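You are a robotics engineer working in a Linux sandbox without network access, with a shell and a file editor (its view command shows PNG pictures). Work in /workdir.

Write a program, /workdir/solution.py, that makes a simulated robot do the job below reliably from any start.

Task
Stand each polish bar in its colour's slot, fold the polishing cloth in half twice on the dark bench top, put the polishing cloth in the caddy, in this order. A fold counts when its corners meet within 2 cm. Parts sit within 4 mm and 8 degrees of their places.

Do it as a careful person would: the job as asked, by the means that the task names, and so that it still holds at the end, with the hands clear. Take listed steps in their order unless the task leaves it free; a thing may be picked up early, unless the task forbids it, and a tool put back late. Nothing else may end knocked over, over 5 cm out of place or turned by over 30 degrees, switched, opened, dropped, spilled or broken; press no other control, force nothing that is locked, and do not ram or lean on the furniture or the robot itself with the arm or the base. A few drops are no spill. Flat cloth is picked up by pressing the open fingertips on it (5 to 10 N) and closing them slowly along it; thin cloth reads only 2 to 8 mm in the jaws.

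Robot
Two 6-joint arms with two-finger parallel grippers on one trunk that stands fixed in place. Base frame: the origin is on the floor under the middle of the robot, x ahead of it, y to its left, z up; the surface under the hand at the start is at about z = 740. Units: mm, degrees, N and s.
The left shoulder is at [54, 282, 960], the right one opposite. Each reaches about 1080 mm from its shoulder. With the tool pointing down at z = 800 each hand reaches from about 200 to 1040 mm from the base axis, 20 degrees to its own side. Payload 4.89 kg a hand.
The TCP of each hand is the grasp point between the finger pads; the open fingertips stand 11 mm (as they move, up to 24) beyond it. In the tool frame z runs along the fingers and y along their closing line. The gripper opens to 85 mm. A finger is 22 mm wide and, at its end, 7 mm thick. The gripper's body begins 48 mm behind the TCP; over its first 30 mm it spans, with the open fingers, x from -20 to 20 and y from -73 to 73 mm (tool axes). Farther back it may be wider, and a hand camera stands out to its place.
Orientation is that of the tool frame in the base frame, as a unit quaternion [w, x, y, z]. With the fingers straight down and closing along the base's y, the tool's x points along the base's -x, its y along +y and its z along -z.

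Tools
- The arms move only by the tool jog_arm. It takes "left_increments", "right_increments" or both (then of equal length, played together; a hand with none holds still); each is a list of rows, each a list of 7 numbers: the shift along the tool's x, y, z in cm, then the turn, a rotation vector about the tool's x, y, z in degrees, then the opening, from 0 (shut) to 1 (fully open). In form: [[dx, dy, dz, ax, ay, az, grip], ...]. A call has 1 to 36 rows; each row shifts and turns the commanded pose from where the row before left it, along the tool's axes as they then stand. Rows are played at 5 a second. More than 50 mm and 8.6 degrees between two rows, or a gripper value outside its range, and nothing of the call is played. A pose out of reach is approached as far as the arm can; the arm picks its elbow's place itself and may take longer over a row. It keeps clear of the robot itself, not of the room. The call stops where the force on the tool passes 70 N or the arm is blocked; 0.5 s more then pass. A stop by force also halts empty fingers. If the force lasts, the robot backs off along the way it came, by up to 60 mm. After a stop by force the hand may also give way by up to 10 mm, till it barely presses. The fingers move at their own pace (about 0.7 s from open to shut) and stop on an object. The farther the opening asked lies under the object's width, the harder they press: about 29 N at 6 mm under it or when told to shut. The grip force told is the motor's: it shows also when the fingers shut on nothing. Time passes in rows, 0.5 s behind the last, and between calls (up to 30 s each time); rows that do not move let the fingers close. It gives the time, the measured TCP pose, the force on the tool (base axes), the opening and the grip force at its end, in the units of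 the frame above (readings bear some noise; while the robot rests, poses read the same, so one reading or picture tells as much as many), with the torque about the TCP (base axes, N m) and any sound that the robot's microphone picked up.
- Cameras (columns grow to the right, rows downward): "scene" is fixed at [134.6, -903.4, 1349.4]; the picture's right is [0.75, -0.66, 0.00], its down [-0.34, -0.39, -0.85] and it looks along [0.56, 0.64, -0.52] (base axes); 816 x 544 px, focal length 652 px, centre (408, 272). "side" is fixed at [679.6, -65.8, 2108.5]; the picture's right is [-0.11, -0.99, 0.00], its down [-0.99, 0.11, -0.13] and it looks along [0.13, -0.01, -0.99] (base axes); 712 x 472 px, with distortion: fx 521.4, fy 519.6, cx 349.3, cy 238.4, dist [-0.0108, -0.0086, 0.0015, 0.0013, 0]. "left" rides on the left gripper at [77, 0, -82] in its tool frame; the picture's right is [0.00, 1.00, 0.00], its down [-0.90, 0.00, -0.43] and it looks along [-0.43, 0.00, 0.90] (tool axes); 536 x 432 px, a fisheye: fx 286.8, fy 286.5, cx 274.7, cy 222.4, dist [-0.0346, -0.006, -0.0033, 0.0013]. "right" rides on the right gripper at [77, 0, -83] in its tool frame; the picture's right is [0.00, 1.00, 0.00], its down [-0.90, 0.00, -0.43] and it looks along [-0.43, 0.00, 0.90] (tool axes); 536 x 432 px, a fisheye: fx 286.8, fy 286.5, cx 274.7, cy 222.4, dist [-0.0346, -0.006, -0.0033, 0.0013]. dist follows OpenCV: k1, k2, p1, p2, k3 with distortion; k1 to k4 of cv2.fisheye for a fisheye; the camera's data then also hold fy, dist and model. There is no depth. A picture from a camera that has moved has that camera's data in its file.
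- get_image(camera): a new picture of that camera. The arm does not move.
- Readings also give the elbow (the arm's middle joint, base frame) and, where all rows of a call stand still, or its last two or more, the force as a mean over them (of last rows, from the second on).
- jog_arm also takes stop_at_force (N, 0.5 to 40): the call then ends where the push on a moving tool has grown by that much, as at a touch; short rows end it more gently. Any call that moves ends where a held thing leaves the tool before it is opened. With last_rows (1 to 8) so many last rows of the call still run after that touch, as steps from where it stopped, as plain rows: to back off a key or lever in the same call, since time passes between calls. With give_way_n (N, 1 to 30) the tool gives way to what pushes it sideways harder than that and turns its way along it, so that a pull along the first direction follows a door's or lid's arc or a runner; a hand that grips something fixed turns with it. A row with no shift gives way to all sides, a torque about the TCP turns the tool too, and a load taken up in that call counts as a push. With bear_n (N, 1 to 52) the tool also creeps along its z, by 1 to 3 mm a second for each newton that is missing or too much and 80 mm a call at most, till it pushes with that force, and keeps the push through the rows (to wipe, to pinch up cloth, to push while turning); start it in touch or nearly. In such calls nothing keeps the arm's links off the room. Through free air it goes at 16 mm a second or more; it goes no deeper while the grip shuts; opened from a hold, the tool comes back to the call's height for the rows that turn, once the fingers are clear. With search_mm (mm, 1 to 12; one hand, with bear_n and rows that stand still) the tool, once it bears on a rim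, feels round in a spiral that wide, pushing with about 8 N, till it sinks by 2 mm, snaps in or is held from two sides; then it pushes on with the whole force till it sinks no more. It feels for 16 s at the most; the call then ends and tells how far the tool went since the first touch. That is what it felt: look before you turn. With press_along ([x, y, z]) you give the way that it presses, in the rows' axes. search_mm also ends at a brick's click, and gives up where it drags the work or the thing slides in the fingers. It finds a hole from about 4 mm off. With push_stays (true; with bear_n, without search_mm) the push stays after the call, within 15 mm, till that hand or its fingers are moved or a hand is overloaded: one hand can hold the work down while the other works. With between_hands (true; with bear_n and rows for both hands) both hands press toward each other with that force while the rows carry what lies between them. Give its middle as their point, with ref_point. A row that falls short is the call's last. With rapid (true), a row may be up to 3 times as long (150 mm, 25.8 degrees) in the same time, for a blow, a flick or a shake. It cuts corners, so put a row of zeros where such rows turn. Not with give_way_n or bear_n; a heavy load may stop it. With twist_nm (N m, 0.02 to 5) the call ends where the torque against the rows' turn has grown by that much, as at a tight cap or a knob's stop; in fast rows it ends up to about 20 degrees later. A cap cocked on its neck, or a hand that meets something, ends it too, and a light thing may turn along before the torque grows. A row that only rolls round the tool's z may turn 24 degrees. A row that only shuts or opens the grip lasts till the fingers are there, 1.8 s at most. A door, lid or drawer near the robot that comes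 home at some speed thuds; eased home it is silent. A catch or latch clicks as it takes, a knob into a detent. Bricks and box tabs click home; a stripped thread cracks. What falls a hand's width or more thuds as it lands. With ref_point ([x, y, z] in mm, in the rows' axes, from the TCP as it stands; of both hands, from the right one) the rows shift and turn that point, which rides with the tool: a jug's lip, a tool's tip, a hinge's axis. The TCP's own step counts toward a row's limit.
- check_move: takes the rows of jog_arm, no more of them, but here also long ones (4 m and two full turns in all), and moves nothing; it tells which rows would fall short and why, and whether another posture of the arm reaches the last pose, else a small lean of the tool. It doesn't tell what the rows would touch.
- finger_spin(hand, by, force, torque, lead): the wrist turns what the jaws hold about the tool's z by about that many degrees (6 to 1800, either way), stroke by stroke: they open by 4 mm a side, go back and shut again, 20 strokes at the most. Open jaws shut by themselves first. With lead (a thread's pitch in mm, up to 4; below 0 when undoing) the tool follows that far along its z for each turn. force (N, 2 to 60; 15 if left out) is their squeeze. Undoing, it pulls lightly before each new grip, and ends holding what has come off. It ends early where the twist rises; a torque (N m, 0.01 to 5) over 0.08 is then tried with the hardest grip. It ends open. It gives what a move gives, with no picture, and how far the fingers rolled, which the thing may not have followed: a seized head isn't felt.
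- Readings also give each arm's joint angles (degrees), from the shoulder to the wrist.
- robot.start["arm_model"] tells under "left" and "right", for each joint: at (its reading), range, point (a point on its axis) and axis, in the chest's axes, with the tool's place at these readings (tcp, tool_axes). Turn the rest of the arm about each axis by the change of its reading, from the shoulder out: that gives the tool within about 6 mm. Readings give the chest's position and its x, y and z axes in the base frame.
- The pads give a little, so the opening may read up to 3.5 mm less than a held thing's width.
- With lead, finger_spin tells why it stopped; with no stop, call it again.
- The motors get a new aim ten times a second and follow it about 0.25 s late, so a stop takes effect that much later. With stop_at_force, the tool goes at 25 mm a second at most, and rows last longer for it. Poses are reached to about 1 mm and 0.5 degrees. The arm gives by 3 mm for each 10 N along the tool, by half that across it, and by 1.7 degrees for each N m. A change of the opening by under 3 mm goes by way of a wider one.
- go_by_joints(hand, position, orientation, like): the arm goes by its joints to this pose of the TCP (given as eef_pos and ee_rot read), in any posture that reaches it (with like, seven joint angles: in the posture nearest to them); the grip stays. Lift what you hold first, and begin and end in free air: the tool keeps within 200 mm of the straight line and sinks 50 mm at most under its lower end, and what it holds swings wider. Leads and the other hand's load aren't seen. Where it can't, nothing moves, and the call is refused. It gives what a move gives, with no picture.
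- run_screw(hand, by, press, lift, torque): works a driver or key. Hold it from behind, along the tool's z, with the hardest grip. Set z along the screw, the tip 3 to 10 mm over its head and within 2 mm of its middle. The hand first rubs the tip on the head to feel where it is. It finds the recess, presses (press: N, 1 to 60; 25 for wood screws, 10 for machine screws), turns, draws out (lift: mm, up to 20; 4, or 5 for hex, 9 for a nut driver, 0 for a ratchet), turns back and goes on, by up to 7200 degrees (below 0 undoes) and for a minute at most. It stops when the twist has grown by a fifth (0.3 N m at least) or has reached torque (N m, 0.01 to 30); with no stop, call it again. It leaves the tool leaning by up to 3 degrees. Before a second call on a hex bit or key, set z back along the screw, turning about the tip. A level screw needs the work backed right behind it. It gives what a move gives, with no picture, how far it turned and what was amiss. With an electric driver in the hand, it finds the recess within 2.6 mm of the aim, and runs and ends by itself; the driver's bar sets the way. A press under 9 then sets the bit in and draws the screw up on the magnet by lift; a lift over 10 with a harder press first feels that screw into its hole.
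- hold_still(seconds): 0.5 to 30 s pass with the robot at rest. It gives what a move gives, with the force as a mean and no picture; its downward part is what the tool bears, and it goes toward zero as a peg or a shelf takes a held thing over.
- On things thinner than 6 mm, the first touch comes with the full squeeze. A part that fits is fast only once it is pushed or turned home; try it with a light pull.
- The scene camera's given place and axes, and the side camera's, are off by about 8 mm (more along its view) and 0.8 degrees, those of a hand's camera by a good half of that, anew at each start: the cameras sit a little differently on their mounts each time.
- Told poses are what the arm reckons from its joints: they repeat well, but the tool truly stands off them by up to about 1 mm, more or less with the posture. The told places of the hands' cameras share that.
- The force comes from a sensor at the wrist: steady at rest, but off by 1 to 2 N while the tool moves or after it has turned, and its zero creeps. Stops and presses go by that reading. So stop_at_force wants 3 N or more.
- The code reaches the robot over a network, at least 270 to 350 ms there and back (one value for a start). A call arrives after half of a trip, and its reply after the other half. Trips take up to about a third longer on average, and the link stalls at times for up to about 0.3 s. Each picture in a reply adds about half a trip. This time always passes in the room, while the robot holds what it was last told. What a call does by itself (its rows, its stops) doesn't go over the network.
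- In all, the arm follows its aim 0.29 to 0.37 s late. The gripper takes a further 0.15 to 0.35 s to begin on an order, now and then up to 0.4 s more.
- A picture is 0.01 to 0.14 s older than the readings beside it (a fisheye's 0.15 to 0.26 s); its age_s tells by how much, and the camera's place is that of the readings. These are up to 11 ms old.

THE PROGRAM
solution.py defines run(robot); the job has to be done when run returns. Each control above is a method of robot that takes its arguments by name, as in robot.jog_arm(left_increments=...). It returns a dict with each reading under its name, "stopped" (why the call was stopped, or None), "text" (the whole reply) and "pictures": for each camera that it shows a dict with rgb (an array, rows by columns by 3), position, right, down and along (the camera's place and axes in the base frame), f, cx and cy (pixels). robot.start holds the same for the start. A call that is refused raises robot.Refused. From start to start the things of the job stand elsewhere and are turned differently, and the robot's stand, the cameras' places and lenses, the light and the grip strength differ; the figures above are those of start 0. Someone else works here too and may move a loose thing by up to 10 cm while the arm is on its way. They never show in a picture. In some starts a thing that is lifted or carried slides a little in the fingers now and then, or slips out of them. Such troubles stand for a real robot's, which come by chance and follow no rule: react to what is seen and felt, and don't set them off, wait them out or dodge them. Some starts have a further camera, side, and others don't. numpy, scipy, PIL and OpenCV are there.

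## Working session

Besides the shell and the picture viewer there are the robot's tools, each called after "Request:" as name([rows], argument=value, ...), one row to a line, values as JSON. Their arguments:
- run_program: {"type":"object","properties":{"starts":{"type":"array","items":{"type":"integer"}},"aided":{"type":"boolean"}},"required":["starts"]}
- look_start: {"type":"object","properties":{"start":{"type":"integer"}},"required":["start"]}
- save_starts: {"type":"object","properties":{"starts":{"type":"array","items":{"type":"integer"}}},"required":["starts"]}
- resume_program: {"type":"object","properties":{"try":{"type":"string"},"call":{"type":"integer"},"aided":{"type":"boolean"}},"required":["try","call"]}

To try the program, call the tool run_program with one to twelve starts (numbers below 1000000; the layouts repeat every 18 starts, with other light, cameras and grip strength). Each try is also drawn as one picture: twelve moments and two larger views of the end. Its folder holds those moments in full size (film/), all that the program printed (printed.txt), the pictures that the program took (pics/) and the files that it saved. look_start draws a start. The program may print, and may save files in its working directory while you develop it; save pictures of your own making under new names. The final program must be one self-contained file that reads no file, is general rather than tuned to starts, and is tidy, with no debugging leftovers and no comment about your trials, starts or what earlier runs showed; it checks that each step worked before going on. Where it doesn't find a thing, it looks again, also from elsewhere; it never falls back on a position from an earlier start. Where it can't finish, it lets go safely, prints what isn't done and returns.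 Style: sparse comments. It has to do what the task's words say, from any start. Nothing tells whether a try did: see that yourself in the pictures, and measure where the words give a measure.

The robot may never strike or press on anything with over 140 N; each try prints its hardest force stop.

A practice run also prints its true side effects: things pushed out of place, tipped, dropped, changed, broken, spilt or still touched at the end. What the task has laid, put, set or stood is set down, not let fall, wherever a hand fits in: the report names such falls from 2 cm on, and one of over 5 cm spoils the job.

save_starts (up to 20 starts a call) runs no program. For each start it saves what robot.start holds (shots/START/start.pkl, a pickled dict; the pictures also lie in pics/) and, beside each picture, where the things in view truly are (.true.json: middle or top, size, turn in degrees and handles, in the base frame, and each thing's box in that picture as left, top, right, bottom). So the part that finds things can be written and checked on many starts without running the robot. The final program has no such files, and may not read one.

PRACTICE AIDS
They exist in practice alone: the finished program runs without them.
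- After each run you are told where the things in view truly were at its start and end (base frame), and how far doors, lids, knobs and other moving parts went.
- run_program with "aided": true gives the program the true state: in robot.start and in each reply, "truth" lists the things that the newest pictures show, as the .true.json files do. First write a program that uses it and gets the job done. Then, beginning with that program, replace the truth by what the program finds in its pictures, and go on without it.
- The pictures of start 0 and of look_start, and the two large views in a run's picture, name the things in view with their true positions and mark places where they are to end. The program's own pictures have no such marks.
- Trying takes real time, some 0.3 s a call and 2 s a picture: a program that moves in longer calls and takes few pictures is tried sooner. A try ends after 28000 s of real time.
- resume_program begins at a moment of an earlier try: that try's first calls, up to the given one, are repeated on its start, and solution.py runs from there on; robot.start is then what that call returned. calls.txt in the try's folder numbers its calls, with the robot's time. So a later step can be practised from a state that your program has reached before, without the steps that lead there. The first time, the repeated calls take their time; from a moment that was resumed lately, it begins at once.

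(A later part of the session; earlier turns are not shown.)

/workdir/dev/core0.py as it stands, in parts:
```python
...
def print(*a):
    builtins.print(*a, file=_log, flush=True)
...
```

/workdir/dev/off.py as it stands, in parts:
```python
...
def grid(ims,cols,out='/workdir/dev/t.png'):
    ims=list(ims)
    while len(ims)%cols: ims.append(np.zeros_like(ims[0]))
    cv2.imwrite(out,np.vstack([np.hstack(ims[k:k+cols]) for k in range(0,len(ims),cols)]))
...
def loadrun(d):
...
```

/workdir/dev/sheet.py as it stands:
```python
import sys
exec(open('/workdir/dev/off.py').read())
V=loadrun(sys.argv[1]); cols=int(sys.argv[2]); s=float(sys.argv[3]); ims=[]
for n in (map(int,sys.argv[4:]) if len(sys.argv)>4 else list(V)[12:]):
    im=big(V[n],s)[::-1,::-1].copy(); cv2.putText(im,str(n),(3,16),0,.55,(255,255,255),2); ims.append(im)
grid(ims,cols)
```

```bash
cd /workdir && cat runs/011_start16/log.txt | cut -c1-220 && python3 dev/sheet.py runs/011_start16 4 0.7 $(grep look runs/011_start16/log.txt | sed 's/\[\([0-9]*\)\].*/\1/' | tail -n +2)
```

```text
[1] look left [([[697,180,745],[676,-114,749],[1011,-127,741],[979,119,741]],0.93,773.0)]
   # TEST [('left', 0, 28, 0, 90, 36), ('right', 1, 22, 0, 90, 28)] False [[697.0, 180.0, 745.0], [676.0, -114.0, 749.0]] [715.4, 158.9, 763.1, -49.0, 0.0, 0.0] [693.3, -100.5, 763.9, 38.0, 0.0, 0.0]
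[2] t=353/5 l n=11 p=[714.1,159.7,835.0] F=[0.7,-1.5,0.0] w=36.4 gf=0.0  
[2] t=353/5 r n=11 p=[692.6,-101.5,834.1] F=[-0.1,-1.5,0.1] w=28.0 gf=0.1  
[3] t=355/7 l n=3 p=[714.9,158.6,772.8] F=[0.7,-0.9,0.7] w=36.4 gf=0.1  
[3] t=355/7 r n=3 p=[692.8,-100.0,773.4] F=[-0.5,-1.9,0.0] w=28.0 gf=0.1  
[4] t=356/10 l n=3 p=[715.4,158.5,764.4] F=[-2.2,-1.4,10.8] w=36.8 gf=0.8  
[4] t=356/10 r n=3 p=[693.6,-100.3,765.5] F=[-3.0,-2.8,10.8] w=28.4 gf=0.8  
[5] t=358/13 l n=1 p=[715.4,158.5,764.4] F=[-1.1,-0.6,8.7] w=36.8 gf=1.2  
[5] t=358/13 r n=1 p=[693.6,-100.3,765.5] F=[-2.3,-2.6,9.0] w=28.4 gf=0.8  
[6] t=364/29 l n=3 p=[716.1,157.6,765.6] F=[-0.7,-4.2,8.2] w=2.0 gf=36.3  
[6] t=364/29 r n=3 p=[694.2,-99.7,765.9] F=[-0.6,0.0,7.9] w=0.4 gf=2.9  
[7] t=366/33 l n=3 p=[715.2,158.5,791.3] F=[0.4,-1.6,0.2] w=2.0 gf=36.8  
[7] t=366/33 r n=3 p=[693.4,-100.3,792.4] F=[-0.3,-1.6,-1.0] w=0.0 gf=0.0  
[8] look left [([[704,171,781],[668,-107,750],[1000,-135,741],[979,119,741]],0.92,781.0)]
   # corner 0 in tool [16.8, -0.3, 10.3] w 2.00
[9] look right [([[704,171,781],[668,-107,750],[1000,-135,741],[979,119,741]],0.92,781.0)]
   # corner 1 in tool [24.3, 10.3, 42.3] w 0.00
[10] t=368/41 l n=2 p=[716.1,159.1,775.6] F=[0.9,-1.3,0.2] w=2.0 gf=37.4  
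[10] t=368/41 r n=2 p=[693.5,-100.4,776.4] F=[-0.5,-1.3,0.3] w=0.0 gf=0.1  
[11] t=370/44 l n=1 p=[716.0,159.2,775.5] F=[0.6,-1.5,0.4] w=36.0 gf=0.1  
[11] t=370/44 r n=1 p=[693.4,-100.4,776.4] F=[-0.5,-1.3,0.1] w=28.0 gf=0.0  
[12] t=371/45 l n=2 p=[715.7,158.8,813.4] F=[0.9,-1.9,-0.3] w=36.0 gf=0.1  
[12] t=371/45 r n=2 p=[693.9,-101.1,813.8] F=[-0.1,-1.5,-0.2] w=28.0 gf=0.0  
[13] look left [([[697,171,756],[668,-107,750],[1000,-135,741],[979,119,741]],0.93,772.0)]
[14] look right [([[697,171,756],[668,-107,750],[1000,-135,741],[979,119,741]],0.93,772.0)]
   # after [[0.0, -9.0, 11.0], [-8.0, 7.0, 1.0]]
   # TEST [('left', 0, 6, 0, 0, 44), ('right', 1, 12, 0, 0, 30)] False [[697.0, 171.0, 756.0], [668.0, -107.0, 750.0]] [700.9, 166.5, 762.3, 41.2, 0.0, 0.0] [677.8, -100.1, 763.7, -54.7, 0.0, 0.0]
[15] t=378/52 l n=18 p=[700.9,166.5,832.4] F=[3.5,-3.2,2.1] w=44.4 gf=0.1  
[15] t=378/52 r n=18 p=[677.7,-99.9,833.5] F=[-1.9,-2.8,-1.9] w=30.4 gf=0.0  
[16] t=379/54 l n=3 p=[699.9,166.5,772.1] F=[3.1,-3.3,1.8] w=44.4 gf=0.1  
[16] t=379/54 r n=3 p=[678.1,-99.8,774.3] F=[-1.8,-2.8,-1.4] w=30.4 gf=0.0  
[17] t=381/57 l n=3 p=[702.3,165.7,762.4] F=[2.7,-4.7,10.3] w=45.2 gf=1.5  
[17] t=381/57 r n=3 p=[678.1,-99.3,764.7] F=[-1.3,-1.4,9.7] w=30.8 gf=1.8  
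[18] t=382/60 l n=1 p=[702.3,165.7,762.4] F=[2.6,-4.8,10.1] w=45.2 gf=1.7  
[18] t=382/60 r n=1 p=[678.0,-99.4,764.8] F=[-1.3,-2.4,6.9] w=30.8 gf=0.9  
[19] t=388/77 l n=3 p=[702.7,164.4,765.5] F=[5.2,-8.7,8.3] w=1.6 gf=36.8  
[19] t=388/77 r n=3 p=[678.1,-99.0,765.6] F=[-0.7,-0.3,6.4] w=2.0 gf=8.0  
[20] t=390/81 l n=3 p=[701.7,166.0,791.4] F=[3.3,-4.6,1.5] w=1.6 gf=37.0  
[20] t=390/81 r n=3 p=[677.5,-99.8,791.4] F=[-1.3,-2.0,-2.6] w=2.0 gf=7.7  
[21] look left [([[704,167,785],[678,-101,772],[988,-133,741],[979,119,741]],0.94,785.0)]
   # corner 0 in tool [-2.4, -0.7, 6.4] w 1.60
[22] look right [([[704,167,785],[678,-101,772],[988,-133,741],[979,119,741]],0.94,785.0)]
   # corner 1 in tool [-1.3, -0.4, 19.4] w 2.00
[23] t=392/89 l n=2 p=[701.3,167.0,774.4] F=[2.9,-5.4,2.0] w=1.6 gf=36.5  
[23] t=392/89 r n=2 p=[678.0,-100.1,775.9] F=[-2.2,-0.7,-1.1] w=2.0 gf=8.1  
[24] t=395/94 l n=1 p=[701.1,167.0,774.5] F=[3.1,-3.8,1.5] w=43.6 gf=0.1  
[24] t=395/94 r n=1 p=[677.8,-100.4,776.0] F=[-1.9,-2.5,-1.9] w=30.0 gf=0.0  
[25] t=396/97 l n=2 p=[701.3,166.9,812.3] F=[3.3,-3.4,1.3] w=43.6 gf=0.0  
[25] t=396/97 r n=2 p=[677.4,-100.2,813.4] F=[-1.7,-3.4,-2.2] w=30.0 gf=0.1  
[26] look left [([[684,180,756],[662,-99,751],[988,-133,741],[979,119,741]],0.96,771.0)]
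[27] look right [([[684,180,756],[662,-99,751],[988,-133,741],[979,119,741]],0.96,771.0)]
   # after [[-13.0, 9.0, 0.0], [-6.0, 8.0, 1.0]]
   # TEST [('left', 0, 18, 0, 0, 60), ('right', 1, 18, 0, 45, 36)] False [[684.0, 180.0, 756.0], [662.0, -99.0, 751.0]] [695.9, 166.5, 759.5, 41.5, 0.0, 0.0] [676.8, -88.7, 763.1, -10.2, 0.0, 0.0]
[28] t=401/102 l n=12 p=[695.3,166.4,829.6] F=[3.0,-3.7,2.0] w=60.4 gf=0.1  
[28] t=401/102 r n=12 p=[677.3,-88.6,833.1] F=[-1.3,-2.2,-1.3] w=36.0 gf=0.1  
[29] t=403/104 l n=3 p=[696.5,166.5,769.8] F=[2.9,-4.1,2.0] w=60.4 gf=0.1  
[29] t=403/104 r n=3 p=[676.4,-87.9,773.1] F=[-0.5,-2.0,-1.4] w=36.0 gf=0.0  
[30] t=404/106 l n=3 p=[697.4,166.0,759.2] F=[3.2,-4.6,11.2] w=61.2 gf=2.6  
[30] t=404/106 r n=3 p=[677.6,-88.6,764.1] F=[-3.1,-1.7,8.5] w=36.4 gf=1.3  
[31] t=411/123 l n=3 p=[697.2,164.5,765.3] F=[4.5,-9.6,11.7] w=3.2 gf=4.5  
[31] t=411/123 r n=3 p=[678.8,-86.1,765.6] F=[0.4,4.4,7.4] w=2.4 gf=37.5  
[32] t=413/129 l n=3 p=[696.0,165.5,790.5] F=[3.3,-6.2,1.3] w=2.0 gf=37.0  
[32] t=413/129 r n=3 p=[677.2,-88.3,791.4] F=[-0.6,0.6,-1.6] w=2.4 gf=37.0  
[33] look left [([[697,166,796],[672,-88,777],[976,-119,741],[977,141,741]],0.91,796.0)]
   # corner 0 in tool [-1.1, -0.3, -5.5] w 2.00
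[34] look right [([[697,166,796],[672,-88,777],[976,-119,741],[977,141,741]],0.91,796.0)]
   # corner 1 in tool [5.2, -0.7, 14.4] w 2.40
[35] t=415/137 l n=2 p=[695.8,166.2,773.0] F=[2.7,-7.3,4.3] w=2.0 gf=36.5  
[35] t=415/137 r n=2 p=[677.4,-88.7,775.4] F=[-0.7,0.7,-0.9] w=2.4 gf=36.4  
[36] t=418/143 l n=1 p=[696.1,166.3,774.3] F=[2.9,-4.2,1.3] w=60.0 gf=0.1  
[36] t=418/143 r n=1 p=[677.4,-89.1,774.7] F=[-1.1,-2.4,-1.3] w=36.4 gf=0.1  
[37] t=420/144 l n=2 p=[696.1,167.2,806.4] F=[3.1,-3.5,1.2] w=60.0 gf=0.2  
[37] t=420/144 r n=2 p=[676.7,-88.9,813.0] F=[-1.3,-2.2,-1.8] w=36.4 gf=0.1  
[38] look left [([[656,180,746],[661,-102,748],[977,-119,741],[977,141,741]],0.96,771.0)]
[39] look right [([[656,180,746],[661,-102,748],[977,-119,741],[977,141,741]],0.96,771.0)]
   # after [[-28.0, 0.0, -10.0], [-1.0, -3.0, -3.0]]
   # TEST [('left', 0, 30, 0, 0, 30), ('right', 2, 18, 0, 0, 50)] True [[656.0, 180.0, 746.0], [977.0, -119.0, 741.0]] [677.7, 159.2, 763.7, 46.2, 0.0, 0.0] [964.1, -106.5, 763.8, 47.9, 20.0, 0.0]
[40] t=426/151 l n=16 p=[677.1,159.5,834.3] F=[3.5,-3.6,1.6] w=29.6 gf=0.1  
[40] t=426/151 r n=16 p=[963.8,-105.3,834.7] F=[-0.2,-0.9,0.1] w=50.0 gf=0.1  
[41] t=427/152 l n=3 p=[677.0,159.0,773.3] F=[3.6,-3.5,1.8] w=29.6 gf=0.0  
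[41] t=427/152 r n=3 p=[963.9,-106.5,774.2] F=[-0.6,-1.3,0.0] w=50.0 gf=0.1  
[42] t=429/155 l n=3 p=[678.6,158.5,765.0] F=[0.0,-4.9,12.7] w=30.0 gf=1.1  
[42] t=429/155 r n=3 p=[964.0,-106.4,764.5] F=[-1.3,-1.3,6.4] w=50.4 gf=1.1  
[43] t=430/157 l n=1 p=[678.3,158.5,765.0] F=[2.9,-4.8,10.3] w=30.0 gf=0.7  
[43] t=430/157 r n=1 p=[964.0,-106.4,764.3] F=[-1.8,-1.8,8.4] w=50.4 gf=2.1  
[44] t=436/171 l n=3 p=[678.6,158.5,765.8] F=[3.5,-3.7,7.1] w=1.6 gf=0.7  
[44] t=436/171 r n=3 p=[964.2,-105.9,767.7] F=[-1.1,0.2,7.1] w=2.0 gf=36.2  
[45] t=438/176 l n=3 p=[678.4,158.9,792.2] F=[4.1,-3.4,1.4] w=0.0 gf=29.8  
[45] t=438/176 r n=3 p=[965.0,-106.2,792.6] F=[0.1,-0.5,-0.5] w=2.0 gf=36.9  
[46] look left [([[672,168,750],[679,-105,750],[964,-107,775],[981,149,741]],0.9,784.0)]
   # corner 0 in tool [-2.0, 11.1, 42.1] w 0.00
[47] look right [([[672,168,750],[679,-105,750],[964,-107,775],[981,149,741]],0.9,784.0)]
   # corner 2 in tool [7.2, 0.2, 16.1] w 2.00
[48] t=441/184 l n=3 p=[677.8,159.2,765.5] F=[2.0,-3.9,6.8] w=0.0 gf=29.4  
[48] t=441/184 r n=3 p=[963.9,-106.6,767.5] F=[-0.3,-0.7,3.7] w=2.0 gf=36.5  
[49] t=442/187 l n=3 p=[678.6,158.9,764.2] F=[4.2,-2.9,11.5] w=31.2 gf=0.2  
[49] t=442/187 r n=3 p=[964.3,-106.3,763.9] F=[-0.1,-1.5,5.4] w=50.8 gf=0.7  
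[50] t=444/190 l n=3 p=[676.4,159.6,809.1] F=[3.7,-3.3,1.6] w=30.0 gf=0.0  
[50] t=444/190 r n=3 p=[963.5,-107.0,809.6] F=[0.1,-1.0,-0.8] w=50.4 gf=0.1  
[51] look left [([[668,173,745],[679,-105,750],[969,-129,741],[981,149,741]],0.91,761.0)]
[52] look right [([[668,173,745],[679,-105,750],[969,-129,741],[981,149,741]],0.91,761.0)]
   # after [[12.0, -7.0, -1.0], [-8.0, -10.0, 0.0]]
```

View /workdir/dev/t.png

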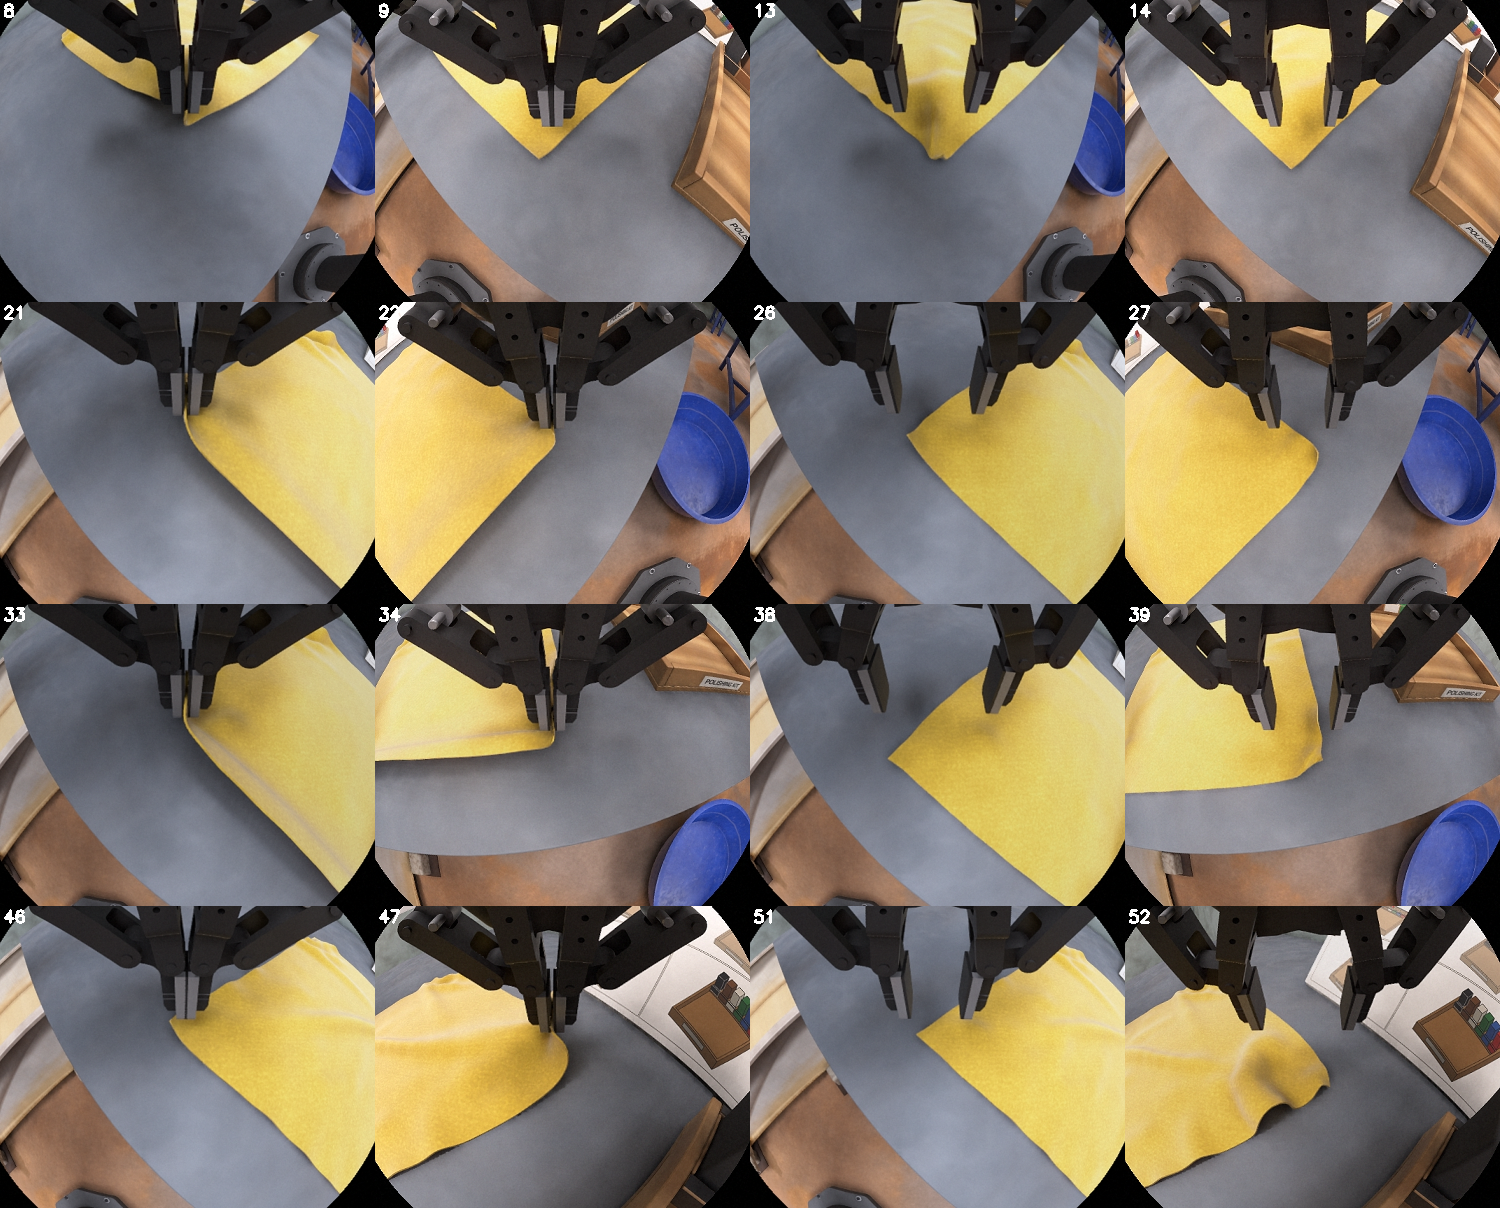

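```bash
cd /workdir && ls -l --time-style=full-iso runs/011_start16 | cut -c24-; for d in runs/010_*; do echo $d $(stat -c %y $d/solution.py | cut -c12-19) $(stat -c %y $d/state.pkl | cut -c12-19) $(stat -c %y $d/log.txt | cut -c12-19) $(tail -20 $d/log.txt | grep -o 't=[0-9/]*' | tail -1); done
```

```text
t     4507 1970-01-01 00:00:00.000000000 +0000 calls.txt
t     4096 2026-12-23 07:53:21.078963384 +0000 film
t  1597093 1970-01-01 00:00:00.000000000 +0000 film.png
t     8252 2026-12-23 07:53:00.734964298 +0000 log.txt
t     4096 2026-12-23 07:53:00.700716884 +0000 pics
t        0 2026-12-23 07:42:44.699228818 +0000 printed.txt
t    61857 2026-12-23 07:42:44.178160250 +0000 solution.py
t 11851948 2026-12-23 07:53:00.734964298 +0000 views.pkl
runs/010_start0 07:20:54 07:27:10 07:35:04 t=426/844
runs/010_start10 07:20:55 07:26:48 07:33:56 t=384/775
runs/010_start12 07:20:55 07:30:14 07:38:08 t=546/1027
runs/010_start16 07:20:54 07:27:26 07:31:40 t=348/639
runs/010_start3 07:20:55 07:27:01 07:35:44 t=432/883
runs/010_start5 07:21:20 07:27:11 07:35:35 t=421/849
runs/010_start7 07:21:22 07:26:49 07:34:10 t=405/762
runs/010_start8 07:20:54 07:26:27 07:36:37 t=417/937
```

```bash
cd /workdir && cat > dev/t8.py <<'E'
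exec(open('/workdir/dev/off.py').read())
ims=[]
for s,k in ((12,-1),(3,-2),(10,-6),(7,-1),(8,-2),(5,-5),(0,1),(16,-1)):
    V=loadrun(f'/workdir/runs/010_start{s}'); v=list(V.values())[k]
    red,blue,light=np.moveaxis(v.tones,-1,0)
    y=-blue-np.where(red>0,red,-3*red)
    a=v.rgb[::-1,::-1,::-1].copy()
    b=cv2.applyColorMap(np.clip(y*255/.8,0,255).astype(np.uint8),cv2.COLORMAP_JET)[::-1,::-1]
    ims+= [cv2.resize(x,None,fx=.65,fy=.65,interpolation=cv2.INTER_AREA) for x in (a,b)]
    m=cv2.erode((y>.25).astype(np.uint8),np.ones((7,7)))>0
    print(s,np.percentile(y[m],[1,10,50,90]).round(2),np.percentile(red[m],[1,50,99]).round(2),np.percentile(blue[m],[1,50,99]).round(2))
grid(ims,4)
E
python3 dev/t8.py
```

```text
12 [0.34 0.43 0.5  0.64] [0.   0.05 0.25] [-1.04 -0.55 -0.42]
3 [0.43 0.55 0.67 0.74] [0.11 0.16 0.24] [-1.02 -0.83 -0.6 ]
10 [0.31 0.36 0.45 0.7 ] [0.02 0.02 0.21] [-0.95 -0.48 -0.34]
7 [0.3  0.37 0.45 0.65] [-0.02 -0.01  0.13] [-0.81 -0.48 -0.33]
8 [0.41 0.6  0.69 0.76] [0.09 0.15 0.23] [-1.01 -0.84 -0.58]
5 [0.42 0.58 0.63 0.69] [0.01 0.04 0.19] [-0.94 -0.67 -0.55]
0 [0.3  0.41 0.61 0.74] [0.07 0.14 0.32] [-1.07 -0.75 -0.43]
16 [0.42 0.53 0.55 0.59] [0.04 0.06 0.19] [-0.85 -0.61 -0.54]
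```

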